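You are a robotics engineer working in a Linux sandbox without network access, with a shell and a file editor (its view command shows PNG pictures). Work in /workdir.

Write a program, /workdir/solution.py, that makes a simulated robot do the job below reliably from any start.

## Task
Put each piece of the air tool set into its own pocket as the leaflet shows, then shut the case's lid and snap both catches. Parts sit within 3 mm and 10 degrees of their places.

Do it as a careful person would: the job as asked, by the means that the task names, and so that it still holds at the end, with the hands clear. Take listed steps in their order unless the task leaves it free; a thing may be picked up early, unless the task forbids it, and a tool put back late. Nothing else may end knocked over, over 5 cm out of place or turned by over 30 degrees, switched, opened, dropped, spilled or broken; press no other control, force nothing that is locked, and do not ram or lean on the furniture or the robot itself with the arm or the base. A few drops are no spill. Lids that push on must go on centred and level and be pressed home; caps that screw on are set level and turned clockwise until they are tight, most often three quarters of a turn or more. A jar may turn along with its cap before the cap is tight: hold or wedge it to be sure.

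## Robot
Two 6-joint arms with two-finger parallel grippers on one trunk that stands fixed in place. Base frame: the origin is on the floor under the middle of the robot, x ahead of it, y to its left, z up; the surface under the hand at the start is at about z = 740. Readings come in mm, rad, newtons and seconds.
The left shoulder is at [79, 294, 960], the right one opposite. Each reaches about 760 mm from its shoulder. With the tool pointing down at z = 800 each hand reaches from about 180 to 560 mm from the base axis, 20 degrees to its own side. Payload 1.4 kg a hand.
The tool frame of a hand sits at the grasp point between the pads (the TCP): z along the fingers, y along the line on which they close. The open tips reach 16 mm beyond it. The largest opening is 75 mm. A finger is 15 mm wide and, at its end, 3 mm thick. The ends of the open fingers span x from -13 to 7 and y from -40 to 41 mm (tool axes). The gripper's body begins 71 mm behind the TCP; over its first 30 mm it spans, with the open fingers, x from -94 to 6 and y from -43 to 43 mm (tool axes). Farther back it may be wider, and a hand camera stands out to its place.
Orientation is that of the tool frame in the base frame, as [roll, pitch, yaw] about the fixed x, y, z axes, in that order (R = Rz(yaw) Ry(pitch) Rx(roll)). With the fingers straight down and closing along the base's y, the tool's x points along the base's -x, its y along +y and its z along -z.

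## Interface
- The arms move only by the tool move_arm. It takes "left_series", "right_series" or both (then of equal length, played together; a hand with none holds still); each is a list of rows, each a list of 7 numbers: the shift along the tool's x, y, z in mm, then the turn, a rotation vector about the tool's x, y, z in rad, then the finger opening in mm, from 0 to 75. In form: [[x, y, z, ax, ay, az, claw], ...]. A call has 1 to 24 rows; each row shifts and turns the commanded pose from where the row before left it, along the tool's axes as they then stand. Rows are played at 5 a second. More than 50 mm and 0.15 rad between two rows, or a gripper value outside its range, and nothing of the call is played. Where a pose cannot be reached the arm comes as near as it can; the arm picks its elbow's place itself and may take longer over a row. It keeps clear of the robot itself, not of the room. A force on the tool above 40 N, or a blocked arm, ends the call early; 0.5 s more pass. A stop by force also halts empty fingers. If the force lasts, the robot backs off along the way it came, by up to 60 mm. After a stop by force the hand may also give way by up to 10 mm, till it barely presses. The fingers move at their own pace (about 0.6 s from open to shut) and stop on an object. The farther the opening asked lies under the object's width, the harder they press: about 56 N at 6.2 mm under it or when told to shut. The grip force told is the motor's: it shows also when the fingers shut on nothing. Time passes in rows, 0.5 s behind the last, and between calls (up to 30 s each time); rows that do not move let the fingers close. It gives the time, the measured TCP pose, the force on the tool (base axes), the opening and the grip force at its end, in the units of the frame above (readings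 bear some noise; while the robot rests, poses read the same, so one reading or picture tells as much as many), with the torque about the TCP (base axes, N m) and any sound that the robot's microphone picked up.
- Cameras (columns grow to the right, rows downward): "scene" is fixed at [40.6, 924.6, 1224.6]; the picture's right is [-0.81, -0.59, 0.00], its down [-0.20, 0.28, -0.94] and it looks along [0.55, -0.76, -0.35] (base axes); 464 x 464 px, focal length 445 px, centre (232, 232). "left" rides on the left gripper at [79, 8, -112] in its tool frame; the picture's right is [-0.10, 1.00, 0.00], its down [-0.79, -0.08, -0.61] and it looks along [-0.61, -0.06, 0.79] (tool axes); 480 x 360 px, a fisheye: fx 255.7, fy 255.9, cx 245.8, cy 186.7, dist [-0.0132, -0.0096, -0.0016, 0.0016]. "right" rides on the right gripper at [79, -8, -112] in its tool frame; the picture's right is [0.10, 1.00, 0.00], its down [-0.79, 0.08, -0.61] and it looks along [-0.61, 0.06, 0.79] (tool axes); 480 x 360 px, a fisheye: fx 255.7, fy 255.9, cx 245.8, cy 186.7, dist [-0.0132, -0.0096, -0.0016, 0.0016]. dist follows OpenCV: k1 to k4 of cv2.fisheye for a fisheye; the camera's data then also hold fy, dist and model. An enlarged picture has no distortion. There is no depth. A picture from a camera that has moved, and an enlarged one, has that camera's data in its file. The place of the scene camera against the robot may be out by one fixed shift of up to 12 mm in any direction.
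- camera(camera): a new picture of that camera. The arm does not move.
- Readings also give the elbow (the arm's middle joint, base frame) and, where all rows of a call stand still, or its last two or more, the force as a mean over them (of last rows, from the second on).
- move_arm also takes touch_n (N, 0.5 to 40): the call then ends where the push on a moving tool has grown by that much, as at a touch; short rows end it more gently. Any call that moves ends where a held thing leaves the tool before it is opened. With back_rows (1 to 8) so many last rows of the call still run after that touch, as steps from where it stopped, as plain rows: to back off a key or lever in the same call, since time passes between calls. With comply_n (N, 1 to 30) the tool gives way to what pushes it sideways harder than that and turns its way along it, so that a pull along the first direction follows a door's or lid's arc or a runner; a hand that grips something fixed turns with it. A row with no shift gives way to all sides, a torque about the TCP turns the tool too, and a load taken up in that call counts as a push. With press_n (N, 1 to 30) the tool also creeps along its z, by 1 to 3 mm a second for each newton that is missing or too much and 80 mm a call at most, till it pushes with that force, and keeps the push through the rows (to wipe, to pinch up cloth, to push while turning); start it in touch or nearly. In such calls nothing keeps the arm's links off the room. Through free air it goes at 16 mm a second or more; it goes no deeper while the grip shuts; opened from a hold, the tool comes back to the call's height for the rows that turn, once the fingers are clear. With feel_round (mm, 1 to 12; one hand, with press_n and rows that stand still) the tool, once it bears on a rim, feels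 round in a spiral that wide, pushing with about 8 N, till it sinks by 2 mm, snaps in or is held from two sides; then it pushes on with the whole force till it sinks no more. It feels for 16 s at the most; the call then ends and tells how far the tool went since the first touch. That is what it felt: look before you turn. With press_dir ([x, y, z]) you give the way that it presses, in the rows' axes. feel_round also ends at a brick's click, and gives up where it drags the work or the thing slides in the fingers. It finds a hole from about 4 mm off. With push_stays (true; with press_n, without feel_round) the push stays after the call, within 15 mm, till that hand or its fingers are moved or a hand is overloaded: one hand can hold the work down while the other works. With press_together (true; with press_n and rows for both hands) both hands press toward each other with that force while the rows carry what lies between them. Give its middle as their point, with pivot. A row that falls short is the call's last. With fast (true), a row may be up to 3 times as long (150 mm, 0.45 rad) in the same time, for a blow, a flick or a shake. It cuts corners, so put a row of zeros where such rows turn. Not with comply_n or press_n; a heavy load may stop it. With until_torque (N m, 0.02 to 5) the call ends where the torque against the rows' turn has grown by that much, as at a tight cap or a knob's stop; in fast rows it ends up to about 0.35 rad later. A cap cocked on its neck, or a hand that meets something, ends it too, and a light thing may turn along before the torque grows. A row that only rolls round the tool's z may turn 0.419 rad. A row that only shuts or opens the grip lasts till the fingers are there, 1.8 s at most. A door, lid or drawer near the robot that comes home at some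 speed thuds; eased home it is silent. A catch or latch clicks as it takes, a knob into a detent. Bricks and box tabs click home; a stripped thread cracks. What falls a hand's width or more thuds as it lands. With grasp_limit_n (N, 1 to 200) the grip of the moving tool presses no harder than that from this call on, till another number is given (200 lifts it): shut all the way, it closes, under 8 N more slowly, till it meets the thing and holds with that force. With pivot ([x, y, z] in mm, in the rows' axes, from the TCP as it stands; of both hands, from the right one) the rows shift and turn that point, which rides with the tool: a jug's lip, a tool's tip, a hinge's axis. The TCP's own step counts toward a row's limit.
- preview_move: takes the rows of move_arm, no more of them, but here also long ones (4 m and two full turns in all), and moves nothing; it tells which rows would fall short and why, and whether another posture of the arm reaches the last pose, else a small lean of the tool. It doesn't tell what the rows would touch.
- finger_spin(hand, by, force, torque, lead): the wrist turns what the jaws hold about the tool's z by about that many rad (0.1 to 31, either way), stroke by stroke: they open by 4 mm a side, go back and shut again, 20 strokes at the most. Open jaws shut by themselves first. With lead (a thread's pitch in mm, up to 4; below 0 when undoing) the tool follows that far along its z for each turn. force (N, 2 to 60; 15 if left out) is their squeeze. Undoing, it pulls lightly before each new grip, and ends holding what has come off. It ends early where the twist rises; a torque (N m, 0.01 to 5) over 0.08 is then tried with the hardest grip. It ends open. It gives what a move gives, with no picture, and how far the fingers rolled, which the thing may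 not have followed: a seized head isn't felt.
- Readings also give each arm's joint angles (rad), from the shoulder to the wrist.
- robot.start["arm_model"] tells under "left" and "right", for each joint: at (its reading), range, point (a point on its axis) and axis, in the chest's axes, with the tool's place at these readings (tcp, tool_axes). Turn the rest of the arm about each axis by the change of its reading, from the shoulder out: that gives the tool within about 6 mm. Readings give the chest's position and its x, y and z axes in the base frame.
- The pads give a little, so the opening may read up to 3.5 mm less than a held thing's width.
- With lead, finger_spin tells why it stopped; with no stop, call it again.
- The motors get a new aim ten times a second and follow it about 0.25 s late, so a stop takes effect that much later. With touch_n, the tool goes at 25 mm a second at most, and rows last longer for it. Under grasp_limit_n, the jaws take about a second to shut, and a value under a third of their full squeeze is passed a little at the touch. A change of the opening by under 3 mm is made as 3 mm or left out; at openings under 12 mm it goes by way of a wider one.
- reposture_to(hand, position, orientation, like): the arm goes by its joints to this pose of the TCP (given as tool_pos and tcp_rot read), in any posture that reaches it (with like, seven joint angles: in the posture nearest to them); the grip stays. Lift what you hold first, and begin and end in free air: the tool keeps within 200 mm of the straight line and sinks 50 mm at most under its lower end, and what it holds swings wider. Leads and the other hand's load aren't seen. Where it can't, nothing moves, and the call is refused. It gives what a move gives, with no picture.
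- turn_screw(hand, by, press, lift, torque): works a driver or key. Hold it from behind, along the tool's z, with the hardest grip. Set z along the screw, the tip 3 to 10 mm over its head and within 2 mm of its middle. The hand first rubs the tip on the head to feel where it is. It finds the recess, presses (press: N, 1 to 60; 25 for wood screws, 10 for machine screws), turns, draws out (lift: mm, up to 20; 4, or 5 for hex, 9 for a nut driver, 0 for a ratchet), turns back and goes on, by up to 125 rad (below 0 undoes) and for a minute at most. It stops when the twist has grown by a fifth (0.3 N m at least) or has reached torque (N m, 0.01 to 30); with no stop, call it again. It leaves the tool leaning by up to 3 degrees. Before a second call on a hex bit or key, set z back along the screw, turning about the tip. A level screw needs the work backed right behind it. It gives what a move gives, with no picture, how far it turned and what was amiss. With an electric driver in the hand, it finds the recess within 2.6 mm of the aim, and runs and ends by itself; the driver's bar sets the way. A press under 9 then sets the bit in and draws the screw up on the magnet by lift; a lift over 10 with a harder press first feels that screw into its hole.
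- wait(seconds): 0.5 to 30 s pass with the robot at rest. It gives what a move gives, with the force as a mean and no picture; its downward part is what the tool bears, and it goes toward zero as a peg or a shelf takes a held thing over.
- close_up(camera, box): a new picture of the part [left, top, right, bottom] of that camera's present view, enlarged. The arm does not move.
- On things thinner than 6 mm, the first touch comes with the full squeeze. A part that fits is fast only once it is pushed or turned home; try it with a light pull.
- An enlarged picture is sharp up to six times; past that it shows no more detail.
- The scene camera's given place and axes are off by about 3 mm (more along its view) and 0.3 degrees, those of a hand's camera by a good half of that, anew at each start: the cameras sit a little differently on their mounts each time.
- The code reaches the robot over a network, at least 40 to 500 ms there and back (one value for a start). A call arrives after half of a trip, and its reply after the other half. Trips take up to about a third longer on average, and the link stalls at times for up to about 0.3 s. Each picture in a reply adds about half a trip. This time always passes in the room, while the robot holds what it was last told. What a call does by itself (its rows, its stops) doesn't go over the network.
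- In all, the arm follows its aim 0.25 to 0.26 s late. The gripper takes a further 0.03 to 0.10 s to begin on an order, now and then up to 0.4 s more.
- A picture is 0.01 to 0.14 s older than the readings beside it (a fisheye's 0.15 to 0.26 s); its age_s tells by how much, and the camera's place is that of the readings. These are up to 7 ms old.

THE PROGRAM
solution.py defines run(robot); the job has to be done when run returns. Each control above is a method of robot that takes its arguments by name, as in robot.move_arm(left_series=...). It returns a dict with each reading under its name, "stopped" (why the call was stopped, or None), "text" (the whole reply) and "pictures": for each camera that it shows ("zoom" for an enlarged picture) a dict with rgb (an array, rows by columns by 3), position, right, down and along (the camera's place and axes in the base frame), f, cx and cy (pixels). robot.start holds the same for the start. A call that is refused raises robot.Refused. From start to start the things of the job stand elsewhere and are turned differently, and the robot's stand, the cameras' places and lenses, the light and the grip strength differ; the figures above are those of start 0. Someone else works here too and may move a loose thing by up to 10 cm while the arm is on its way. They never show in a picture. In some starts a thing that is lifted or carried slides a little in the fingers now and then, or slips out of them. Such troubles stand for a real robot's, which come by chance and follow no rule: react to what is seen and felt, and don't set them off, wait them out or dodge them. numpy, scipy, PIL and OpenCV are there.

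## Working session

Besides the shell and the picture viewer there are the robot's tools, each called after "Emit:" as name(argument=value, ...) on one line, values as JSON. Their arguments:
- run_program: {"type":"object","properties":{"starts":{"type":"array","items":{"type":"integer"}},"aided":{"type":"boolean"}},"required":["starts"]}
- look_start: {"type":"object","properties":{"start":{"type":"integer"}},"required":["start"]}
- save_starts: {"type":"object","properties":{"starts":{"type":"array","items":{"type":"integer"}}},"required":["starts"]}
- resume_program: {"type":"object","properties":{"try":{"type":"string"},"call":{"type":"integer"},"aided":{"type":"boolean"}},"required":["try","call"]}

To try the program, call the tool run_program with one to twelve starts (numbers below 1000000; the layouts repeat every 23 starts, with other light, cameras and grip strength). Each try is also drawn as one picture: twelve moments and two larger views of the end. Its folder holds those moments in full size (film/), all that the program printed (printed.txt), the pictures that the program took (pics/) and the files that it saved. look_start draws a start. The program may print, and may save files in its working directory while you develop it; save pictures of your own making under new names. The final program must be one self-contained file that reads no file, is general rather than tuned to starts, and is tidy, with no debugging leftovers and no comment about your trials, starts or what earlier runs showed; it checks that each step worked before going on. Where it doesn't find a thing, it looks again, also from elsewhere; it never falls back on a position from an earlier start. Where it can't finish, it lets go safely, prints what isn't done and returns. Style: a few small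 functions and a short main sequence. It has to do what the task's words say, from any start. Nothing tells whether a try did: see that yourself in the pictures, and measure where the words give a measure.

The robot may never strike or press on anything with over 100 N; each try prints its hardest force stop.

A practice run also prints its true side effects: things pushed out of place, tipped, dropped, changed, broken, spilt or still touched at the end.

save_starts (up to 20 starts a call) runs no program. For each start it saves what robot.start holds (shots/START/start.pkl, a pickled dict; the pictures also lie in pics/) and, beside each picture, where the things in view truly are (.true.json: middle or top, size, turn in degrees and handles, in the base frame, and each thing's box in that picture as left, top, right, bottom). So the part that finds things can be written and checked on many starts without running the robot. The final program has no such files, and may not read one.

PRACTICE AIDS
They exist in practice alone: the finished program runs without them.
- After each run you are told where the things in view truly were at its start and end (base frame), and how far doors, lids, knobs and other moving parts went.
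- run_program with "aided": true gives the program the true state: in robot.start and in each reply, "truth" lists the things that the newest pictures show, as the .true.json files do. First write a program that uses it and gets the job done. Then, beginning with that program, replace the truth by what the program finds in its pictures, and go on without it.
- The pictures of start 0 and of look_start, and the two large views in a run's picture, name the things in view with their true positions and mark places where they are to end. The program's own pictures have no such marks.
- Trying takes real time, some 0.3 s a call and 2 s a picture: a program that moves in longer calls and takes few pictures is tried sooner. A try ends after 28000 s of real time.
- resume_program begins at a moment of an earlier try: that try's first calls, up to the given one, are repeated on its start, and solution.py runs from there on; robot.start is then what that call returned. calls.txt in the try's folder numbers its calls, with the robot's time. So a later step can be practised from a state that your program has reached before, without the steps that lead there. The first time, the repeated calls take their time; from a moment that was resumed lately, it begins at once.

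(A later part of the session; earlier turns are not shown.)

```bash
cd /workdir && cat src/g_grasp.py src/h_handle.py
```

```text
# ---------------------------------------------------------------- planning a grasp

PINCH = np.array([-2.5, 0, 11])     # the spot between the fingertips that a part is held by, in the tool frame
PITCH_COSTS = {0: 0, -15: 0.3, -28: 1, 15: 1.2, -37: 2, -44: 3, 25: 3, -50: 4, 32: 5,
               **{pitch: -0.5 * pitch - 21.5 for pitch in np.arange(-53, -67, -1.5)}}
EASY = 9                            # the highest cost of a transfer that is fine enough for a pocket

# Where a part can be taken, the best first: into its pocket, or onto the table with a lean. A fussy way ends only
# where the next step is easy.
POCKET = 'pocket'
WAYS = [POCKET, *itertools.product((0, 90, 180), (True, False))]


def lowest_tip(T, gap):
    return np.min(FINGER[0] @ (T[2, :3] * (1, 0, 1)) - (FINGER[0][:, 1] + gap / 2) * abs(T[2, 1])) + T[2, 3]


@dataclass(eq=False)
class Grasp:
    arm: Arm
    kind: Kind
    hold: np.ndarray    # the tool's pose in the part's frame
    width: float
    opening: float

    def lift(self, place):
        """How far the hand has to rise from the part at a place for the fingertips to be well clear of it."""
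        return apply(place, self.kind.shape.points)[:, 2].max() - lowest_tip(place @ self.hold, 0) + 22

    def above(self, place):
        return raised(place @ self.hold, self.lift(place))


def strain(arm, T):
    """How awkward it is for an arm to go down to a pose; infinite where it cannot."""
    belly = np.min(BULK @ T[2, :3]) + T[2, 3] - TABLE
    if belly < 0.5 or arm.room(q := arm.inverse(T)) < 0.03:
        return np.inf
    room = min(arm.room(q), arm.room(arm.inverse(raised(T, 58))))
    posture = 4 * max(0.9 - q[2], 0) + 0.3 * (abs(q[5]) + abs(q[4] - np.pi / 2))
    return 0.15 / room + posture + max(9 - belly, 0) if room > 0.03 else np.inf


def grasps(site, part):
    """The (cost, grasp) within reach for a part where it lies, the easiest first."""
    options, floor = [], max(apply(part.pose, part.kind.shape.points)[:, 2].min(), site.floor(part.middle) - 1.5)
    for frame, width, opening, cost in part.kind.grips:
        contact = part.pose @ frame @ pose(Z * 5)
        roll = np.degrees(np.arcsin(np.clip(contact[2, 0], -1, 1)))
        for side, (pitch, extra) in itertools.product((1, -1) if abs(roll) < 35 else (), PITCH_COSTS.items()):
            T = hand(contact[:3, 3], heading(contact) + 90 * side, pitch, -roll * side) @ pose(-PINCH)
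            T = raised(T, contact[2, 3] - 5 - lowest_tip(T, 0))
            short = max(floor + 3 - lowest_tip(T, opening), 0)
            T = raised(T, short)
            options += [(cost + extra + abs(roll) / 10 + short + strain(arm, T),
                         Grasp(arm, part.kind, inv(part.pose) @ T, width, opening))
                        for arm in site.free_arms() if short < 4.5]
    return sorted((option for option in options if option[0] < np.inf), key=merit_of)


def can_lower(site, part, grasp, place, margin):
    """Whether the hand is clear of everything on its way down to the part at a place."""
    arm, T, boxes = grasp.arm, place @ grasp.hold, site.boxes(grasp.arm, [part, 'idle arm', 'table'])
    return all(clearance(arm, arm.inverse(raised(T, up)), boxes, grasp.opening) > need
               for up, need in ((0, margin), (12, margin + 2), (grasp.lift(place), margin + 6)))


def can_take(site, part, grasp, give=0):
    fingers = apply(grasp.hold, np.vstack(both_fingers(FINGER_SKIN, grasp.opening)))
    margin = (2 if part.stands else 0.5) - give
    return part.kind.shape.apart(fingers) > 2 and can_lower(site, part, grasp, part.pose, margin)


def best_place(site, part, grasp, places, limit, suits=lambda place: True):
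    """The easiest (cost, place) under the limit at which a grasp can put a part down, or None."""
    options = [(extra + 1.5 * strain(grasp.arm, place @ grasp.hold), place) for extra, place in places]
    options = sorted((option for option in options if option[0] < limit), key=merit_of)
    return next((o for o in options if can_lower(site, part, grasp, o[1], 0.5) and suits(o[1])), None)


def pocket_places(site, grasp):
    """The (cost, pose) of a part as deep in a free pocket of its kind as the fingers can take it."""
    kind, tips = grasp.kind, lowest_tip(grasp.hold, grasp.opening)
    seat = raised(site.case @ site.free_seats(kind)[0], max(kind.depth + 0.8 - tips, 0))
    return [(0, seat @ turned(Z, yaw)) for yaw in np.arange(0, 360, kind.period or 20) if tips > 3.8]


def table_spots(site, part, arm, boxes):
    """The (cost, frame) of free spots of the table near an arm, in all headings."""
    bearing = np.vstack([apply(site.case, TRAY.points)[:, :2], *site.standing])
    low, high = bearing.min(0) + max(part.kind.radius - 35, 0), bearing.max(0)
    grid = block(np.arange(max(low[0], 280), min(high[0], 570), 45), np.arange(30, 520, 55) * arm.sign, [TABLE])
    spots = [(norm(spot - part.middle) / 200 + 6 * np.exp(-gap_to(boxes, spot[None] + Z * 10, part.kind.radius) / 30),
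              spot) for spot in grid if low[1] < spot[1] < high[1]]
    return [(cost, pose(spot) @ turned(Z, yaw))
            for cost, spot in sorted(spots, key=merit_of)[:6] for yaw in range(0, 360, 30)]


def table_chooser(site, part, lean, fussy):
    kind, boxes, known = part.kind, site.boxes(site.free_arms()[0], [part, 'idle arm', 'table']), {}
    spots = {arm: table_spots(site, part, arm, boxes) for arm in site.free_arms()}
    later = replace(site, lid=LID_OPEN, holder=None, loose=[other for other in site.loose if other is not part])

    def suits(place):
        moved = Part(kind, place)
        key = (*moved.middle.round(), *place[:2, 2].round(1), round(heading(place)) % (kind.period or 1))
        if key not in known:
            known[key] = gap_to(boxes, apply(place, kind.skin)) > 12 and (
                not fussy or best_grasp(later, moved, (lean - 90, False) if lean else POCKET, EASY - 2))
        return known[key]

    def choose(grasp, limit):
        across = heading(grasp.hold @ turned(Z, 90)) if lean else 0
        stances = [kind.resting(turned(X, angle) @ turned(Z, -across)) for angle in {lean, -lean % 360}]
        places = [(cost, spot @ stance) for cost, spot in spots[grasp.arm] for stance in stances]
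        return best_place(site, part, grasp, places, limit, suits)

    return choose


def chooser(site, part, way):
    """A function that gives, for a grasp and a limit, the best (cost, place) at the end of a way, or None."""
    if way == POCKET:
        return lambda grasp, limit: best_place(site, part, grasp, pocket_places(site, grasp), limit)
    return table_chooser(site, part, *way)


def best_grasp(site, part, way, easy=EASY):
    """The easiest grasp that takes a part along a way, or None."""
    lean, limit = (0, easy) if way == POCKET else (way[0], np.inf)
    if not 0 <= part.lean - lean <= (0 if way == POCKET else 90):
        return None
    best, choose = None, chooser(site, part, way)
    for cost, grasp in grasps(site, part):
        option = cost + 0.5 < limit and can_take(site, part, grasp) and choose(grasp, limit - cost)
        if option:
            best, limit = grasp, cost + option[0] - 0.5
    return best

# ---------------------------------------------------------------- picking up and putting down

def regrip_fits(view, arm):
    """Fits of the load to a picture, from ever wilder guesses of how it may have shifted and turned in the jaws."""
    kind, across = arm.load.kind, heading(inv(arm.grip) @ turned(Z, 90))
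    turns = [(0, 0, 0)] + [axis * angle for axis in (Y, Z) for angle in (-0.2, 0.2, -0.4, 0.4)]
    for shift, turn in itertools.product((0 * X, -5 * X, 5 * X, 5 * Z), turns):
        guess = arm.tool @ pose(PINCH + shift, turn) @ pose(-PINCH) @ arm.grip
        yield fit(view, kind.shape, guess, (0.7, 3, 3, 2, 0.3, 4 if kind.period else 0.1), SPANS, across)


def see_load(arm, border=12, fresh=False):
    """Measure how the part lies in the jaws. Gives the view. A grip that is not fresh is kept unless it shows wrong."""
    part, shape, held, met = arm.load, arm.load.kind.shape, arm.tool @ arm.grip, 0
    view = arm.look(apply(held, shape.middle), part.kind.radius + border)
    bare = View(view.picture, view.camera, view.screens[:1])
    if not fresh:
        met = fit(bare, shape, held, [0.12] * 6, (1, 0.5))[1]
        slid = fit(bare, shape, held, (0.12, 0.12, 3, 2, 0.3, 0.3), SPANS, heading(inv(arm.grip) @ turned(Z, 90)))
        held, met = slid if slid[1] > met + 0.12 else (held, met)
    if met < 0.6:
        met = max(met + 0.2, 0.5)
        for found in regrip_fits(bare, arm):
            held, met = max((held, met), found, key=lambda entry: entry[1])
            if found[1] > 0.75:
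                break
    part.pose, arm.grip = held, inv(arm.tool) @ held
    view.screens[1] = (shape, held)
    return view


def pick(site, part, grasp):
    """From above a part, take it and lift it clear."""
    arm, lift = grasp.arm, grasp.lift(part.pose)
    arm.opening = grasp.opening
    arm.line(raised(part.pose @ grasp.hold, lift - 8), 10, still=1)
    seen, met = track(look_at_part(site, arm, part, 20), part)
    T = (seen if met > 0.55 else part.pose) @ grasp.hold
    aim = raised(T, arm.sinks)
    if arm.lower(aim, touch_n=18) and distance(arm.tool, aim) > 3:
        arm.line(raised(T, lift))
        raise Trouble(f'the fingers met something on their way to the {part.kind.name}')
    arm.jaws(0, grasp_limit_n=40)
    if not -4 < arm.gap - grasp.width < 8:
        arm.jaws(grasp.opening)
        arm.line(raised(T, lift))
        raise Trouble(f'the jaws missed the {part.kind.name}')
    site.loose.remove(part)
    arm.load, arm.grasp = part, replace(grasp, width=arm.gap)
    arm.grip = pose((inv(arm.tool) @ aim)[:3, 3] * (1, 0, 1)) @ inv(grasp.hold)
    arm.line(raised(T, 18), 6, still=1)
    see_load(arm, fresh=True)
    arm.sinks += np.clip(0.4 * (part.pose @ grasp.hold - arm.tool)[2, 3], -1, 1)


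def fetch(site, part, grasp):
    """Look at a part from close by and pick it up. Gives False where it lies so that the grasp no longer suits."""
    arm = grasp.arm
    site.handled.append(part)
    for _ in range(2):
        arm.opening = min(grasp.opening + 15, 75)
        travel(site, arm, grasp.above(part.pose))
        if not (look_again(site, arm, part) and strain(arm, part.pose @ grasp.hold) < np.inf
                and can_take(site, part, grasp, 5)):
            return False
        if distance(arm.tool, grasp.above(part.pose)) < 20:
            break
    pick(site, part, grasp)
    return True


def release(arm):
    """Open the jaws and draw the hand up. Gives the part."""
    part, arm.load, opening = arm.load, None, min(arm.grasp.width + 9, arm.grasp.opening)
    arm.jaws(opening)
    for _ in range(5):
        if arm.gap < opening - 2:       # wedged in a pocket, the fingers would lift the case
            arm.jaws(0)
            arm.nudge(3 * Z)
            arm.jaws(opening)
    arm.line(raised(arm.tool, arm.grasp.lift(arm.tool @ arm.grip) + 5), 8, still=1)
    return part


def set_down(site, arm, place):
    """Stand the load on the table."""
    travel(site, arm, raised(place @ inv(arm.grip), 20))
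    see_load(arm)
    arm.line(raised(place @ inv(arm.grip), -2), 2.5, still=1)
    site.loose.append(Part(release(arm).kind, place))


def sight_case(site, view):
    """The case's pose as the arm that took the picture has to aim at it."""
    view.screens += [(part.kind.shape, part.pose) for part in site.packed]
    case, met = fit_case(view, site.case, (5, 3, 2, 1, 0.7, 0.5))
    if met < 0.6 or distance(case, site.case) > 12:
        raise Trouble('the case is not where it was')
    return case


def press_in(site, arm, place):
    """Look how far the load has sunk, and press on while it gives. Gives the eye, the case and the load's height in it."""
    shape, last = arm.load.kind.shape, 0
    while True:
        view = arm.look(apply(site.case @ place, shape.middle), arm.load.kind.radius + 50)
        case = sight_case(site, view)
        height = (inv(case) @ arm.tool @ arm.grip)[2, 3]
        if not place[2, 3] + 1.5 < height < last - 1.3:
            return view.eye, case, height
        arm.line(raised(arm.tool, max(place[2, 3] - height - 2, -10)), 2, still=1)
        last = height


def insert(site, arm, place):
    """Set the load into its pocket. Each miss tells how far the joints' friction and the eye for depth mislead."""
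    kind, place, bias = arm.load.kind, inv(site.case) @ place, np.zeros(6)
    depth = -place[2, 3]
    enough = max(0.7 * depth, 3 + kind.radius / 70)     # a long part can sink some way with one end on the rim
    travel(site, arm, raised(site.case @ place @ inv(arm.grip), depth + 15))
    for attempt in range(14):
        goal = place @ pose((*circle(min(attempt // 3, 2.5), sides=5)[2 * attempt % 5], 0))     # later ones feel round
        aim = sight_case(site, see_load(arm, 50)) @ goal @ pose(bias[:3], bias[3:]) @ inv(arm.grip)
        arm.follow([arm.inverse(raised(aim, depth + up)) for up in (9, -min(depth + 3, 7))], 2, still=1)
        eye, case, height = press_in(site, arm, place)
        if height < 0.1 * attempt - enough:
            break
        if height > -2.3:       # it bears on the foam, so its true height is nil
            foot = arm.tool @ arm.grip
            arm.grip = inv(arm.tool) @ pose(0.7 * np.clip(height, -1.3, 1.5) * unit(foot[:3, 3] - eye)) @ foot
        bias -= 0.4 * np.clip(twist(inv(case @ goal) @ arm.tool @ arm.grip), -2.5, 2.5) * (1, 1, 0, 0, 0, 1)
        arm.line(raised(arm.tool, 16 - min(height, 0)), 6, still=1)
    else:
        raise Trouble(f'the {kind.name} does not go into its pocket')
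    for step in range(8):       # the fingers have to open above the foam
        short = 1.5 - lowest_tip(inv(case) @ arm.tool, arm.gap)
        if short > 1.3:
            arm.nudge(Z * min(short, 2)) if step else arm.line(raised(arm.tool, short), 1.5, still=1)
    part = release(arm)
    part.seat = raised(place, depth - kind.depth)
    part.pose = site.case @ part.seat
    site.packed.append(part)
```

```bash
cd /workdir && cat src/i_lid.py src/j_main.py; cat dev/t_slip.py dev/t_full.py dev/fake.py dev/mc.py
```

```text
# ---------------------------------------------------------------- the lid and its catches

TAB_PINCH = 12      # newtons, light enough for the tab to pivot


def lid_strain(site, arm):
    """How awkward it is for an arm to swing the lid by its tab; infinite where it cannot."""
    room = min(arm.room(arm.inverse(site.tab_pose(angle))) for angle in np.linspace(0, LID_OPEN, 10))
    return 1 / room if room > 0.02 else np.inf


def lid_arms(site):
    return sorted(site.arms, key=lambda arm: lid_strain(site, arm))


def take_lid(site, arm):
    arm.opening = 75
    relocate_case(site, arm)
    T = site.tab_pose(site.lid)
    travel(site, arm, T @ pose(Z * -35))
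    arm.line(T, 6)
    arm.jaws(0, grasp_limit_n=TAB_PINCH)
    if abs(arm.gap - TAB_WIDTH) > 4:
        arm.jaws(75)
        arm.line(T @ pose(Z * -35), 8)
        raise Trouble('the jaws missed the tab of the lid')
    site.holder = arm


def swing_lid(site, angle, pace=12):
    arm, angles = site.holder, np.linspace(site.lid, angle, 15)
    park(site, site.other(arm))
    stopped = arm.follow([arm.inverse(site.tab_pose(a)) for a in angles[1:]], pace, still=1)
    site.lid = max(min(angles, key=lambda a: distance(site.tab_pose(a), arm.tool)) if stopped else angle, 0)
    check(stopped)


def draw_case(site, way):
    """Slide the case toward the robot by the tab of its lowered lid."""
    site.holder.jaws(0, grasp_limit_n=40)
    site.move_case(site.case @ pose(X * -way))
    check(site.holder.line(site.tab_pose(site.lid), 4, still=1, grasp_limit_n=40))
    site.holder.jaws(0, grasp_limit_n=TAB_PINCH)


def can_draw(site, arm, way):
    """Whether an arm can still work the lid with the case drawn that far, and nothing lies in the way."""
    drawn, cases = site.case @ pose(X * -way), [site.case @ pose(X * -step) for step in range(way, 0, -10)]
    free = all(TRAY.apart(apply(inv(case) @ part.pose, part.kind.skin)) > 3 for case in cases for part in site.loose)
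    return not way or free and distance(drawn, site.home) < 40 and lid_strain(replace(site, case=drawn), arm) < np.inf


def leave_lid(site):
    arm, site.holder = site.holder, None
    arm.jaws(75)
    arm.line(arm.tool @ pose(Z * -35) if site.lid else pose((-10, 0, 45)) @ arm.tool, 8)


def open_lid(site):
    swing_lid(site, LID_OPEN)
    leave_lid(site)


def shut_lid(site):
    if site.lid:
        take_lid(site, lid_arms(site)[0])
        swing_lid(site, 8)
        swing_lid(site, -2.5, 2.5)
        leave_lid(site)


def snap(site, arm, catch):
    """Push a catch's lever up and home with the flat of the shut fingers."""
    shut_lid(site)
    relocate_case(site, arm)
    if site.lid:
        raise Trouble('the lid is not shut')
    fingers = turned(Y, -np.interp(site.case[0, 3], (410, 460), (28, 38))) @ hand((0, 0, 0), -90 * arm.sign)
    at = lambda x, z: site.case @ catch @ pose((x, 0, z)) @ fingers @ pose((1, 0, -16))
    arm.jaws(0)
    travel(site, arm, at(-45, 40))
    arm.lower(at(-45, 7))
    arm.follow([arm.inverse(at(x, z)) for x, z in ((-28, 8), (-17, 14), (-4, 21))], 4, still=2)
    for _ in range(4):
        if not arm.clicked:
            arm.nudge(4 * site.case[:3, 0])
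    snapped = arm.clicked
    arm.line(at(-30, 55), 8)
    arm.opening = 75
    if not snapped:
        raise Trouble('a catch did not click')

# ---------------------------------------------------------------- the job

def put_away(site, arm, way):
    """Put the load down at the end of a way, or of the next best one that the grip allows."""
    part, grasp = arm.load, replace(arm.grasp, hold=inv(arm.grip))
    for way in WAYS[WAYS.index(way):]:
        option = chooser(site, part, way)(grasp, np.inf)
        if option and way == POCKET:
            insert(site, arm, option[1])
            arm.jaws(75)
            return confirm(site, arm, part)
        if option:
            return set_down(site, arm, option[1])
    raise Trouble(f'no place to put the {part.kind.name} down')


def transfer(site, parts, ways):
    """Move one of the parts along the best of the ways that any can take. Gives whether there was such a way."""
    for way, part in itertools.product(ways, parts):
        grasp = best_grasp(site, part, way)
        if grasp:
            if fetch(site, part, grasp):
                put_away(site, grasp.arm, way)
            return True
    return False


def within_reach(site, part):
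    return any(can_take(site, part, grasp) for _, grasp in grasps(site, part))


def fetch_from_behind(site, part):
    """With the lid lowered by one hand, let the other bring out a part and all others that the lid is in the way of.

    Gives whether that helps.
    """
    for (angle, draw), way, holder in itertools.product(((15, 0), (2, 0), (2, 20), (2, 35)), WAYS[1:], lid_arms(site)):
        trial = replace(site, case=site.case @ pose(X * -draw), lid=angle, holder=holder)
        if can_draw(site, holder, draw) and best_grasp(trial, part, way):
            blocked = [part] + [other for other in site.loose if other is not part and not within_reach(site, other)]
            take_lid(site, holder)
            swing_lid(site, angle)
            if draw:
                draw_case(site, draw)
            for other in blocked * 2:
                if other in site.loose:
                    transfer(site, [other], [way])
            open_lid(site)
            relocate_case(site, holder)
            return True
    return False


def peek(site):
    take_lid(site, lid_arms(site)[0])
    swing_lid(site, 15)
    look_behind(site, site.other(site.holder))
    open_lid(site)


def search(site, kind):
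    """Look for a missing part: round where it last was, then standing anywhere, then lying anywhere."""
    missing, tiles = site.missing(kind), block((300, 480, 660), range(-540, 541, 180), [TABLE + 10])
    steps = [lambda: survey(site, -150), lambda: peek(site), lambda: survey(site, 100), lambda: hunt(site, kind, tiles)]
    lost = [part for part in site.handled if part.kind is kind and part not in site.loose + site.packed]
    if lost:
        spot = np.array([*lost[-1].middle[:2], site.floor(lost[-1].middle) + 8])
        near = [spot, *sorted(tiles, key=lambda tile: norm(tile - spot))[:6]]
        steps = [lambda: inspect(site, kind, spot), lambda: hunt(site, kind, near), *steps]
    for step in steps:
        step()
        if site.missing(kind) < missing:
            site.handled = [part for part in site.handled if part not in lost[-1:]]
            return
    raise Trouble(f'the {kind.name} was not found')


def advance(site, kind):
    """Bring a part of the kind into its pocket, or one step nearer to it."""
    if site.missing(kind):
        return search(site, kind)
    parts = [part for part in site.loose if part.kind is kind]
    parts = [part for part in parts if not part.stands] or parts
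    part = parts[0]
    crowd = [other for other in site.loose
             if other is not part and norm(other.middle - part.middle) < kind.radius + other.kind.radius + 25]
    if not (transfer(site, parts, WAYS) or part.stands and fetch_from_behind(site, part)
            or transfer(site, crowd, WAYS[1:])):
        inward = unit((site.nearest_arm(part.middle).base - part.middle) * (1, 1, 0))
        part.pose = pose(6 * inward) @ part.pose        # from close by it may look nearer


def pack(site, kind):
    for _ in range(6 + 4 * len(kind.seats)):
        if site.counts()[kind]:
            advance(site, kind)
    if site.counts()[kind]:
        raise Trouble(f'the {kind.name} cannot be brought to its pocket')


def pack_again(site):
    """Look at every pocket, and put right what has come out of place."""
    review(site)
    for kind in KINDS:
        pack(site, kind)


def recover(site):
    """Get the hands clear and empty, the case's place known and, while there is more to pack, the lid open."""
    if site.holder and site.holder.gap < TAB_WIDTH - 6:
        leave_lid(site)
        site.lid = LID_OPEN
    for arm in site.free_arms():
        if arm.tool[2, 3] < TABLE + 120:
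            arm.line(raised(arm.tool, 50), 8)
    if not site.holder:
        relocate_case(site, min(site.arms, key=lambda arm: distance(arm.tool, site.case)))
    for arm in site.arms:
        if arm.load:
            put_away(site, arm, WAYS[1])
    if not site.holder and not site.lid and any(site.counts().values()):
        take_lid(site, lid_arms(site)[0])
    if site.holder:
        open_lid(site)


def insist(site, step, *args):
    """Do a step, trying again after trouble. Gives whether it is done."""
    for attempt in range(7):
        try:
            if attempt and site.home is not None:
                recover(site)
            step(site, *args)
            return True
        except Trouble as trouble:
            print(f'Setback: {trouble}.')
    return False


def withdraw(site):
    """Let go of everything and take the hands away, as far as that can be done."""
    with contextlib.suppress(Trouble):
        if site.holder or any(arm.load for arm in site.arms):
            recover(site)
    for arm in site.arms:
        with contextlib.suppress(Trouble):
            if arm.load:
                arm.line(raised(arm.tool, TABLE - arm.tool[2, 3]), 5, touch_n=15)
                release(arm)
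            if arm is site.holder:
                leave_lid(site)
            if site.case is not None:
                park(site, arm)


def run(robot):
    site = Site([Arm(robot, side) for side in ('left', 'right')])
    steps = [('find the case', calibrate), ('find the parts', survey),
             *((f'pack the {kind.name}', pack, kind) for kind in KINDS),
             ('check the pockets', pack_again), ('shut the lid', shut_lid),
             *((f'snap the {arm.side} catch', snap, arm, catch) for arm, catch in zip(site.arms, CATCHES))]
    while steps and insist(site, *steps[0][1:]):
        del steps[0]
    withdraw(site)
    print('Not done: ' + ', '.join(step[0] for step in steps) if steps else 'The case is packed, shut and snapped.')
"""whole job, with the jaws opened in mid-path now and then"""
from hook import *
from main import *
import main
_travel=main.travel; S={'n':0}
def travel(site,arm,T,park_other=True):
    if 'rng' not in S and site.home is not None: S['rng']=np.random.default_rng(int(abs(site.home[:2,3]).sum()*100))
    if arm.load and S['n']<5 and arm.load.kind.name not in S and not site.holder and S['rng'].uniform()<(0.25 if 'conn' in arm.load.kind.name else 0.55):
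        S['n']+=1; S[arm.load.kind.name]=1; rng=S['rng']
        park(site,site.other(arm)); path=[arm.q]+route(site,arm,arm.inverse(T),25)
        fine=np.vstack([np.linspace(a,b,max(2,int(stride(a,b)/12)),endpoint=False) for a,b in zip(path,path[1:])]+path[-1:])
        k=int(len(fine)*rng.uniform(.2,1)); arm.follow(list(fine[1:k+1])); part,arm.load=arm.load,None
        arm.opening=min(arm.gap+14,75); arm.follow(list(fine[k:k+6])); part.pose=arm.tool@arm.grip
        say('FORCED DROP',part.kind.name,part.middle)
        raise Trouble(f'the {part.kind.name} was let go')
    return _travel(site,arm,T,park_other)
main.travel=travel
run=wrap(main.run)
from hook import *
run=wrap(main.run)
"""offline: run the planning logic with a perfect robot"""
from offline import *
OUT=[]
def run_(self,commands,still=0,**o):
    if commands: self.motors=self.command=commands[-1]; self.play=np.zeros(6)
    self.clicked=True; self.gap=max(self.opening,getattr(self,'w',0)) if self.opening==0 else self.opening
Arm.run=run_
main.see_load=lambda arm,b=0,fresh=0: setattr(arm.load,'pose',arm.tool@arm.grip)
main.look_again=lambda site,arm,part: True; main.track=lambda v,part:(part.pose,1)
def sp(site,arm): main.see_load(arm); return site.case
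class V:
    eye=np.zeros(3)
main.look_at_table=lambda *a: V(); main.fit=lambda v,s,T,*a,**k:(T,1); Arm.look=lambda *a,**k:V(); main.sight_case=lambda site,v: site.case
def follow(self,path,pace=35,**o):
    assert self.room(path[-1])>-0.02,(self.side,path[-1])
    self.run([self.motors_for(path[-1])])
    for _ in range(3): self.motors=self.motors+path[-1]-self.q
Arm.follow=follow
_pick=main.pick
def pitch(T): return round(np.degrees(np.arctan2(T[2,0],-T[2,2])))
def pick(site,part,g): g.arm.w=g.width; part.pose0=part.pose; OUT.append(f'{part.kind.name[:3]}:{g.arm.side[0]}{pitch(part.pose@g.hold)}'); return _pick(site,part,g)
main.pick=pick
_sd=main.set_down
main.confirm=lambda *a: True; main.relocate_case=lambda *a: None
_tl=main.take_lid
def tl(site,arm): arm.w=50; OUT.append('LID'+arm.side[0]); _tl(site,arm)
main.take_lid=tl
_sw=main.swing_lid
def sw(site,a,*b): OUT.append(f'({a:.0f})'); _sw(site,a,*b)
main.swing_lid=sw
def sd(site,g,place): OUT[-1]+=f'>({place[0,3]:.0f},{place[1,3]:.0f}'+(f' t{tilt(place):.0f}' if tilt(place)>1 else '')+(f' p{pitch(place@inv(g.grip))}' if abs(tilt(place)-tilt(g.load.pose0))>20 else '')+')'; return _sd(site,g,place)
main.set_down=sd
_dc=main.draw_case
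def dc(site,way): OUT.append(f'DRAW{way}'); _dc(site,way)
main.draw_case=dc
_route=main.route; RT=[]
def route(site,arm,goal,margin):
    t=time.time(); r=_route(site,arm,goal,margin); t=time.time()-t
    if r: RT.append((t,sum(stride(a,b) for a,b in zip([arm.q]+r,r)),stride(arm.q,goal)))
    else: OUT.append(f'[no{margin} {t:.0f}s]')
    return r
main.route=route
if __name__=='__main__':
  for s in map(int,sys.argv[1:]):
    site=make(s); OUT.clear(); t=time.time()
    for kind in KINDS:
        for _ in range(8):
            if not site.counts()[kind]: break
            try: main.advance(site,kind)
            except Trouble as e: OUT.append(f'!!{e}'); break
        if any(a.load for a in site.arms): break
    try:
        main.shut_lid(site); [main.snap(site,a,c) for a,c in zip(site.arms,CATCHES)]
    except Trouble as e: OUT.append(f'!!{e}')
    print(s,round(time.time()-t),'route',np.sum(RT,0).round(),*OUT,flush=True); RT.clear()
"""Monte-Carlo over the hard parts: mc.py SAMPLES NOISE layouts..."""
from fake import *
E=pickle.load(open('tmp/errs.pkl','rb'))
if not os.environ.get('ROUTE'): main.route=lambda site,arm,goal,margin:[goal]
def sample(s,i,noise):
    rng=np.random.default_rng(100*s+i); site=make(s); k=rng.integers(len(E)//2)
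    for j,a in enumerate(site.arms): a.errors=E[2*k+j].copy(); a.motors=a.inverse(park_pose(a))
    site.case=site.case@pose((4,0,0))
    for p in site.loose: p.pose=pose((3+rng.normal(0,noise),rng.normal(0,noise/2),0))@p.pose; p.true=p.pose
    return site
def hard(site,p):
    c=apply(inv(site.case),p.middle)
    return c[0]>100 and abs(c[1])<260 or min(norm((p.middle-a.base)[:2]) for a in site.arms)>600
def la(site,arm,part):
    part.pose=getattr(part,'true',part.pose); return True
main.look_again=la
if __name__=='__main__':
  N,noise=int(sys.argv[1]),float(sys.argv[2])
  for s in map(int,sys.argv[3:]):
    res=[]
    for i in range(N):
        site=sample(s,i,noise); OUT.clear(); t=time.time(); H=[p for p in site.loose if hard(site,p)]
        if not H: break
        for kind in KINDS:
            for p in [p for p in site.loose if p.kind is kind and p not in H and not any(h.kind is kind for h in H)]:
                site.loose.remove(p); p.seat=kind.seats[len(kind.seats)-site.counts()[kind]]; p.pose=site.case@p.seat; site.packed.append(p)
            try: main.pack(site,kind)
            except Trouble as e: OUT.append(f'!!{e}'); break
        r=' '.join(OUT); res.append(('F:'+r.split('!!')[1][-28:]) if '!!' in r else ''.join(o[0]+o[4:] if o[:4]=='DRAW' else 'L' if o[:3]=='LID' else '' for o in OUT) or 'ok')
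        if os.environ.get('V'): print(s,i,round(time.time()-t),r)
    if res: print(s,res,flush=True)
```

```bash
cd /workdir && cat n && ls runs | tail -12 && W=220 ./n 033_start11 200 420 | cut -c1-220 | head -120; cat dev/offline.py
```

```text
#!/bin/sh
# n RUN [from] [to] : notes without routine lines
awk -F'[][]' -v a=${2:-0} -v b=${3:-99999} '$2+0>=a && $2+0<=b && /^\[/' $(ls -d /workdir/runs/$1* | head -1)/notes.txt | grep -v -e checkpoint ${X:+-e "$X"} | sed 's/  */ /g' | cut -c1-${W:-150}
030_start21
031_start0
031_start15
031_start4
031_start6
031_start7
031_start8
032_start8
033_start10
033_start11
033_start17
033_start3
[202] FORCED DROP blow gun [510.6 416.2 775.4]
[202] >> Setback: the blow gun was let go.
[205] RELOCATE pic 91 left met 0.99 [451.1 107.5] 1.13
[211] JUDGE pic 94 blow gun [510.6 416.2 748. ] True [(1.48, 1), (1.48, 1), (1.45, 1)] loose [] TRUE [519.0, 394.0, 751.0] 0
[214] again pic 95 blow gun (array([ 0.6, -5.2, 0. ]), 0)
[214] PICK blow gun left [508.5 401.9 751. ] z0 0.03 yaw 106 pitch -15 tilt 0 w 21.70 t 514.80
[220] load pic 97 met 0.90 n 1 gap 21.80 grip [-1.9 -0.4 3.9 -0. 0.4 0.3]
[220] INSERT yaw -13 pitch -15 q [0.2, 0.68, 1.72, 0.48, 1.56, -0.02] z -9.00
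[223] load pic 98 met 0.85 n 2 gap 21.80 grip [-2.6 -0.3 4.1 0.1 3.6 0. ]
[223] case met 0.99 miss [-2.4 1.8 20.7 0.8 3.4 0.4] z 11.75 znom 17.13 mid [28.9 64.7 24.3] TRUE [35. 63. 21.] yaw 0 tilt 3 case [452.0, 100
[225] case met 0.95 miss [-4. 1.1 7.5 0.2 0.5 0. ] z -1.52 znom 3.79 mid [26.7 64.3 9.7] TRUE [33. 63. 9.] yaw -1 tilt 4 case [452.0, 10
[227] case met 0.96 miss [-4.4 1.3 5.9 0.2 0.6 0. ] z -3.07 znom 2.25 mid [26.3 64.5 8.2] TRUE [33. 63. 8.] yaw -1 tilt 6 case [452.0, 10
[229] case met 0.96 miss [-4.4 1.3 5.9 0.2 0.6 0. ] z -3.08 znom 2.23 mid [26.3 64.5 8.2] TRUE [33. 63. 8.] yaw -1 tilt 6 case [452.0, 10
[231] load pic 102 met 0.78 n 12 gap 21.80 grip [-3. 0.2 3.3 0.3 0.4 -0.8]
[231] case met 0.98 miss [-5.4 2.3 21.5 -0.9 -1.5 0.7] z 12.48 znom 14.16 mid [24.9 65.4 22.8] TRUE [30. 63. 20.] yaw -1 tilt 5 case [452.0, 10
[233] case met 0.94 miss [ 4.2 -1.3 10.6 -0. -0.8 0. ] z 1.59 znom 3.33 mid [34.7 62. 12.2] TRUE [40. 60. 10.] yaw -2 tilt 4 case [452.0, 10
[235] load pic 104 met 0.75 n 2 gap 21.80 grip [-3.7 -0. 4.1 0.3 0.4 -0.8]
[235] case met 0.98 miss [ 0.7 -0.9 19.3 0.3 0.2 -0.2] z 10.26 znom 12.67 mid [31.3 62.4 21.3] TRUE [35. 61. 19.] yaw -2 tilt 3 case [452.0, 10
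[237] case met 0.95 miss [ 3. -1. 9.5 -0.2 -0.7 -0.2] z 0.52 znom 2.86 mid [33.4 62.4 11.2] TRUE [37. 61. 9.] yaw -2 tilt 5 case [452.0, 10
[239] load pic 106 met 0.74 n 2 gap 21.80 grip [-3.9 -0.1 4.4 0.3 0.4 -0.8]
[239] case met 0.97 miss [-0.2 -0.2 17.5 0. 0.4 -0.2] z 8.45 znom 11.10 mid [30.5 63.2 19.7] TRUE [34. 62. 18.] yaw -2 tilt 4 case [452.0, 10
[241] case met 0.97 miss [-2.5 1.9 5. 0.3 0.1 0.1] z -3.98 znom -1.35 mid [28.1 65.1 7.1] TRUE [32. 64. 5.] yaw -1 tilt 4 case [452.0, 10
[243] case met 0.97 miss [-1.3 1.6 3.9 0.2 -0.3 0.1] z -5.12 znom -2.53 mid [29.2 64.8 5.7] TRUE [33. 63. 3.] yaw -1 tilt 1 case [452.0, 10
[245] load pic 109 met 0.83 n 2 gap 21.80 grip [-3. -0.2 6.4 0.2 -0.8 -0.6]
[245] case met 0.98 miss [-4. 2.3 16. 0.2 -0.6 0.1] z 7.04 znom 11.09 mid [26.4 65.5 17.8] TRUE [30. 64. 17.] yaw -1 tilt 0 case [452.0, 10
[247] case met 0.97 miss [-0.9 0.4 9.9 -0. -0.2 0.1] z 0.87 znom 4.94 mid [29.7 63.6 11.8] TRUE [33. 62. 11.] yaw -1 tilt 0 case [452.0, 10
[249] load pic 111 met 0.80 n 2 gap 21.80 grip [-3.4 -0.3 6.8 0.2 -0.8 -0.6]
[249] case met 0.98 miss [-2.7 0.5 19.1 0. 0.5 0.1] z 10.14 znom 14.65 mid [28. 63.7 21.4] TRUE [31. 63. 21.] yaw -1 tilt 1 case [452.0, 10
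[251] case met 0.97 miss [-0.8 0.1 9.4 0.1 0.2 -0.3] z 0.39 znom 4.86 mid [29.8 63.5 11.5] TRUE [33. 62. 11.] yaw -2 tilt 0 case [452.0, 10
[253] load pic 113 met 0.81 n 2 gap 21.80 grip [-3.5 -0.4 7. 0.2 -0.8 -0.6]
[253] case met 0.97 miss [-3.8 0.7 17.9 0.3 1.2 -0.3] z 8.94 znom 13.66 mid [27.1 64. 20.5] TRUE [30. 63. 20.] yaw -2 tilt 1 case [452.0, 10
[255] case met 0.96 miss [-3.7 1.3 9.3 0.2 -0. -0. ] z 0.35 znom 4.97 mid [26.9 64.6 11.3] TRUE [30. 64. 11.] yaw -1 tilt 0 case [452.0, 10
[257] load pic 115 met 0.77 n 2 gap 21.80 grip [-3.7 -0.4 7.2 0.2 -0.8 -0.6]
[257] case met 0.98 miss [-6.5 2.6 18.7 0.3 0.8 0. ] z 9.71 znom 14.56 mid [24.3 65.7 21.1] TRUE [27. 65. 21.] yaw -1 tilt 1 case [452.0, 10
[259] case met 0.96 miss [ 4.7 -3.5 9.1 -0.1 -0.5 0.1] z 0.08 znom 4.80 mid [35.2 59.7 10.8] TRUE [38. 59. 11.] yaw -1 tilt 1 case [452.0, 10
[261] load pic 117 met 0.87 n 2 gap 21.80 grip [-3.7 -0.4 7.3 0.2 -0.8 -0.6]
[261] case met 0.98 miss [ 2.3 -3.3 18.7 0.1 0.2 0.1] z 9.66 znom 14.48 mid [32.9 59.9 20.7] TRUE [36. 59. 21.] yaw -1 tilt 0 case [452.0, 10
[263] case met 0.98 miss [ 0. 3. 9.2 0.1 0. -0. ] z 0.21 znom 5.01 mid [30.6 66.3 11.2] TRUE [33. 65. 11.] yaw -1 tilt 0 case [452.0, 10
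[265] load pic 119 met 0.78 n 2 gap 21.80 grip [-3.8 -0.4 7.4 0.2 -0.8 -0.6]
[265] case met 0.97 miss [-1.8 3.7 18. 0.2 0.9 -0. ] z 8.98 znom 13.96 mid [29. 66.9 20.4] TRUE [32. 66. 21.] yaw -1 tilt 1 case [452.0, 10
[267] case met 0.98 miss [-3.4 -1.6 9.1 0.3 -0.1 -0.2] z 0.12 znom 5.00 mid [27.2 61.6 11. ] TRUE [30. 61. 11.] yaw -2 tilt 0 case [452.0, 10
[269] load pic 121 met 0.75 n 2 gap 21.80 grip [-3.8 -0.5 7.5 0.2 -0.8 -0.6]
[269] case met 0.97 miss [-5.4 -1.2 17.6 0.4 0.8 -0.2] z 8.56 znom 13.59 mid [25.3 62. 19.9] TRUE [28. 61. 20.] yaw -2 tilt 1 case [452.0, 10
[271] case met 0.94 miss [ 5.2 0. 8.9 -0.1 -0.6 0.2] z -0.09 znom 4.79 mid [35.7 63.2 10.7] TRUE [38. 62. 11.] yaw -1 tilt 1 case [452.0, 10
[273] load pic 123 met 0.79 n 2 gap 21.80 grip [-3.8 -0.4 7.4 0.2 -0.8 -0.6]
[273] case met 0.98 miss [ 1.5 0.8 17.6 0.1 0.3 0.2] z 8.61 znom 13.54 mid [32.2 63.9 19.8] TRUE [35. 63. 20.] yaw -1 tilt 0 case [452.0, 10
[275] case met 0.96 miss [-3.5 2.8 9.1 0.2 0. -0.1] z 0.05 znom 4.96 mid [27.1 66. 11.1] TRUE [30. 65. 11.] yaw -1 tilt 0 case [452.0, 10
[277] load pic 125 met 0.64 n 2 gap 21.80 grip [-3.8 -0.5 7.4 0.2 -0.8 -0.6]
[277] case met 0.97 miss [-5.9 3.3 17.8 0.3 0.8 -0.1] z 8.82 znom 13.82 mid [24.8 66.5 20.2] TRUE [27. 66. 20.] yaw -1 tilt 1 case [452.0, 10
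[279] case met 0.96 miss [ 4.7 -3.8 8.9 -0.2 -0.8 -0.2] z -0.12 znom 4.73 mid [35.2 59.6 10.5] TRUE [38. 59. 11.] yaw -2 tilt 1 case [452.0, 10
[281] load pic 127 met 0.87 n 2 gap 21.80 grip [-3.8 -0.4 7.4 0.2 -0.8 -0.6]
[281] case met 0.98 miss [ 2.2 -4.1 18.4 0.1 -0.1 -0.4] z 9.35 znom 14.22 mid [32.8 59.3 20.3] TRUE [35. 58. 20.] yaw -2 tilt 0 case [452.0, 10
[283] case met 0.98 miss [-1.2 3.3 9.1 0.2 0.1 0.2] z 0.12 znom 5.00 mid [29.4 66.4 11.2] TRUE [32. 66. 11.] yaw -1 tilt 0 case [452.0, 10
[284] >> Setback: the blow gun does not go into its pocket.
[287] RELOCATE pic 129 left met 0.99 [452. 107.8] 1.11
[287] SET DOWN [486.1 428.9] 30.00 tilt 0
[289] load pic 130 met 0.73 n 2 gap 21.80 grip [-3.8 -0.5 7.4 0.2 -0.8 -0.6]
[294] again pic 131 blow gun (array([-1.6, -1. , 0. ]), -1)
[294] PICK blow gun left [462.2 414. 751. ] z0 -0.03 yaw 14 pitch -15 tilt 0 w 21.70 t 659.20
[302] load pic 133 met 0.90 n 1 gap 22.30 grip [ 0.5 -0.5 -1.9 -0.2 0.8 -0.1]
[302] INSERT yaw -13 pitch -16 q [0.2, 0.69, 1.7, 0.47, 1.56, -0.03] z -6.49
[304] load pic 134 met 0.66 n 2 gap 22.30 grip [ 0.5 -0.5 -1.9 -0.2 0.8 -0.1]
[304] case met 0.97 miss [ 1.2 -1.2 22.2 -0.2 0.2 -0.6] z 15.67 znom 15.87 mid [31.8 62.4 26.7] TRUE [36. 62. 25.] yaw -1 tilt 1 case [452.0, 10
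[306] case met 0.94 miss [ 2.9 -1.5 7.4 -0.3 -0.5 -0.2] z 0.87 znom 1.07 mid [33.4 61.9 11.6] TRUE [38. 61. 10.] yaw -1 tilt 2 case [452.0, 10
[308] load pic 136 met 0.70 n 2 gap 22.30 grip [ 0.2 -0.7 -1.4 -0.2 0.8 -0.1]
[308] case met 0.98 miss [ 0.7 -1.1 19.3 -0.1 0.3 -0.2] z 12.78 znom 13.33 mid [31.4 62.3 23.9] TRUE [35. 62. 23.] yaw -1 tilt 1 case [452.0, 10
[310] case met 0.96 miss [-2.3 0.8 -0.6 0.2 -0. 0.2] z -7.07 znom -6.52 mid [28.3 63.9 3.9] TRUE [32. 63. 3.] yaw 0 tilt 1 case [452.0, 100
[314] SEATED pic 138 blow gun met 0.73 [-0.6 0.2 0.4] mid [30.6 63.2 2. ] TRUE [32. 63. 2.] yaw 0 tilt 0 case [452.0, 100
[317] again pic 139 steel nipple (array([-4. , 0.1, 0. ]), -1)
[317] PICK steel nipple right [ 517.9 -267.9 760.5] z0 -0.00 yaw -4 pitch -15 tilt 0 w 16.40 t 707.90
[323] load pic 141 met 0.93 n 1 gap 15.40 grip [-0.9 0.7 3.5 0.4 -0.6 1.4]
[323] INSERT yaw 63 pitch -14 q [0.79, 1.11, 0.9, 0.9, 1.5, -0.29] z -10.00
[325] FORCED DROP steel nipple [ 495.2 -160.8 829.5]
[325] >> Setback: the steel nipple was let go.
[328] RELOCATE pic 142 right met 1.00 [451.2 106.5] 1.15
[334] JUDGE pic 145 steel nipple [ 495.2 -160.8 748. ] False [] loose [] TRUE [432.0, -237.0, 748.0] 90
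[336] SUSPECTS pic 146 steel nipple [ 495.2 -160.8 748. ] [(0.98, 108), (0.91, 6), (0.84, 22)] [array([ 439.7, -232.4, 748.8]), array([404.8, -98.3, 758.8])]
[342] JUDGE pic 149 steel nipple [ 439.7 -232.4 748.8] True [(1.14, 90), (1.14, 90), (0.83, 86)] loose [(array([ 441. , -231.2, 748.4]), 90)] TRUE [432.0, -237.0, 748.0] 90
[344] again pic 150 steel nipple (array([1.1, 0.6, 0. ]), 0)
[344] PICK steel nipple right [ 442.1 -230.6 748.4] z0 8.24 yaw 20 pitch -43 tilt 89 w 10.70 t 767.90
[352] load pic 152 met 0.98 n 1 gap 9.60 grip [-3.9 0.9 -0. 1.6 -0.3 -1.3]
[352] SET DOWN [ 517. -250.] 180.00 tilt 0
[355] load pic 153 met 0.86 n 2 gap 9.60 grip [-3.9 0.9 -0. 1.6 -0.3 -1.3]
[361] again pic 154 steel nipple (array([ 1.4, -5.6, 0. ]), 3)
[361] PICK steel nipple left [299.6 6. 760.5] z0 0.00 yaw 5 pitch -15 tilt 0 w 16.40 t 812.70
[368] load pic 156 met 0.90 n 1 gap 15.70 grip [ 1.4 -0.5 -0.2 -0.1 -0.3 -1. ]
[368] INSERT yaw -60 pitch -15 q [0.55, 0.73, 1.63, 0.56, 1.45, -0.48] z -10.00
[370] load pic 157 met 0.78 n 2 gap 15.70 grip [ 1.4 -0.5 -0.2 -0.1 -0.3 -1. ]
[370] case met 0.94 miss [-1.7 1.8 29.7 0.5 0.4 0.2] z 19.72 znom 19.95 mid [-23.9 -30.6 40.2] TRUE [-22. -30. 41.] yaw -61 tilt 1 case [452.0
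[372] case met 0.93 miss [-1.4 0.5 9.5 0.2 0.4 0.2] z -0.54 znom -0.31 mid [-24.9 -31.5 20. ] TRUE [-23. -31. 20.] yaw -61 tilt 1 case [452.0
[374] load pic 159 met 0.82 n 2 gap 15.70 grip [ 1.6 -0.5 -0.5 -0.1 -0.3 -1. ]
[374] case met 0.95 miss [-3.6 -0.6 26.1 -0. 0.8 0.2] z 16.07 znom 16.02 mid [-26.7 -30.3 36.6] TRUE [-24. -30. 37.] yaw -61 tilt 2 case [452.0
[376] case met 0.94 miss [ 0. -0.5 6.7 0.3 -0.1 -0.1] z -3.31 znom -3.36 mid [-25.2 -33.1 17.2] TRUE [-23. -33. 17.] yaw -61 tilt 1 case [452.0
[378] case met 0.95 miss [ 0.2 -1. 1. 0.4 -0.2 -0.2] z -9.02 znom -9.06 mid [-25.5 -33.4 11.5] TRUE [-23. -33. 12.] yaw -61 tilt 1 case [452.0
[382] SEATED pic 162 steel nipple met 0.89 [-0.5 -0.7 -0.3] mid [-24.6 -32.8 10.5] TRUE [-23. -33. 10.] yaw -61 tilt 0 case [452.0
[385] again pic 163 steel nipple (array([-0.1, 3.6, 0. ]), 0)
[385] PICK steel nipple right [405.8 -95.6 760.5] z0 0.00 yaw 8 pitch -15 tilt 0 w 16.40 t 865.10
[391] load pic 165 met 0.96 n 1 gap 15.70 grip [-2.6 0.6 -0.2 -0. 0.4 -0.1]
[391] INSERT yaw 1 pitch -15 q [0.86, 0.98, 1.17, 0.82, 1.77, 0.82] z -9.31
[393] load pic 166 met 0.87 n 2 gap 15.70 grip [-2.6 0.6 -0.2 -0. 0.4 -0.1]
[393] case met 0.98 miss [-2.1 0.9 26. -0.1 0.2 0.1] z 16.69 znom 17.92 mid [-64.5 -31.9 37.2] TRUE [-64. -32. 38.] yaw 0 tilt 0 case [452.0, 
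[395] case met 0.95 miss [-0.9 -0.6 8.3 0.1 -0. 0.1] z -0.99 znom 0.24 mid [-63.4 -33.4 19.5] TRUE [-62. -34. 21.] yaw 0 tilt 0 case [452.0, 
[397] load pic 168 met 0.91 n 2 gap 15.70 grip [-2.3 0.5 -0.8 -0. 0.4 -0.1]
[397] case met 0.98 miss [-2.2 -2.9 21. -0.5 0.4 -0. ] z 11.68 znom 12.43 mid [-64.6 -35.5 32.2] TRUE [-63. -36. 33.] yaw 0 tilt 1 case [452.0, 
[399] case met 0.92 miss [ 1. -0.7 1.9 -0.2 0.1 -0.2] z -7.39 znom -6.65 mid [-61.5 -33.4 13.1] TRUE [-60. -34. 14.] yaw -1 tilt 0 case [452.0,
[401] case met 0.92 miss [ 0.9 -0.8 0.4 -0.1 0. -0.2] z -8.93 znom -8.19 mid [-61.6 -33.6 11.6] TRUE [-60. -34. 12.] yaw -1 tilt 0 case [452.0,
[405] SEATED pic 171 steel nipple met 0.78 [ 0.1 -0.2 0.3] mid [-62.5 -32.8 10.5] TRUE [-60. -33. 10.] yaw 1 tilt 0 case [452.0, 
[407] again pic 172 steel nipple (array([0. , 4.5, 0. ]), -360)
[407] PICK steel nipple right [ 517. -245.5 760.5] z0 0.00 yaw 0 pitch -15 tilt 0 w 16.40 t 906.50
[413] load pic 174 met 0.93 n 1 gap 15.70 grip [-2.4 0.6 0.2 0.1 -0.1 -0.3]
[413] SET DOWN [ 517. -250.] 180.00 tilt 0
[415] load pic 175 met 0.96 n 2 gap 15.70 grip [-2.4 0.6 0.2 0.1 -0.1 -0.3]
[420] again pic 176 steel nipple (array([-3.7, -0.8, 0. ]), -360)
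[420] PICK steel nipple right [ 513.3 -250.8 760.5] z0 0.00 yaw 0 pitch -15 tilt 0 w 16.40 t 930.90
import sys,pickle,time; sys.path[:0]=['/workdir/dev','/workdir/tmp']
import os; os.chdir('/workdir')
from main import *; import main
from lay import things
np.set_printoptions(precision=1,suppress=True,linewidth=200)
class R: pass
def kind_of(name): return next(k for k in KINDS if k.name in name)
def make(s):
    r=R(); r.start=pickle.load(open(f'/workdir/shots/{s}/start.pkl','rb'))
    site=Site([Arm(r,x) for x in('left','right')]); th=things(s)
    c=[t for t in th if t['name']=='air tool case'][0]['centre'] if s!=13 else (552,0)
    site.case=pose((c[0]-1,c[1],764))
    site.home=site.case
    for t in th:
        if 'yaw' in t and 'case' not in t['name']:
            k=kind_of(t['name']); T=turned(Z,t['yaw']+(90 if k.period!=60 else 30))
            T[:3,3]=np.r_[t['centre'][:2],740]-apply(T,k.shape.middle)*(1,1,0); site.loose.append(Part(k,T))
    site.standing=[p.middle[:2] for p in site.loose]
    for a in site.arms: a.motors=a.inverse(park_pose(a))
    return site
```

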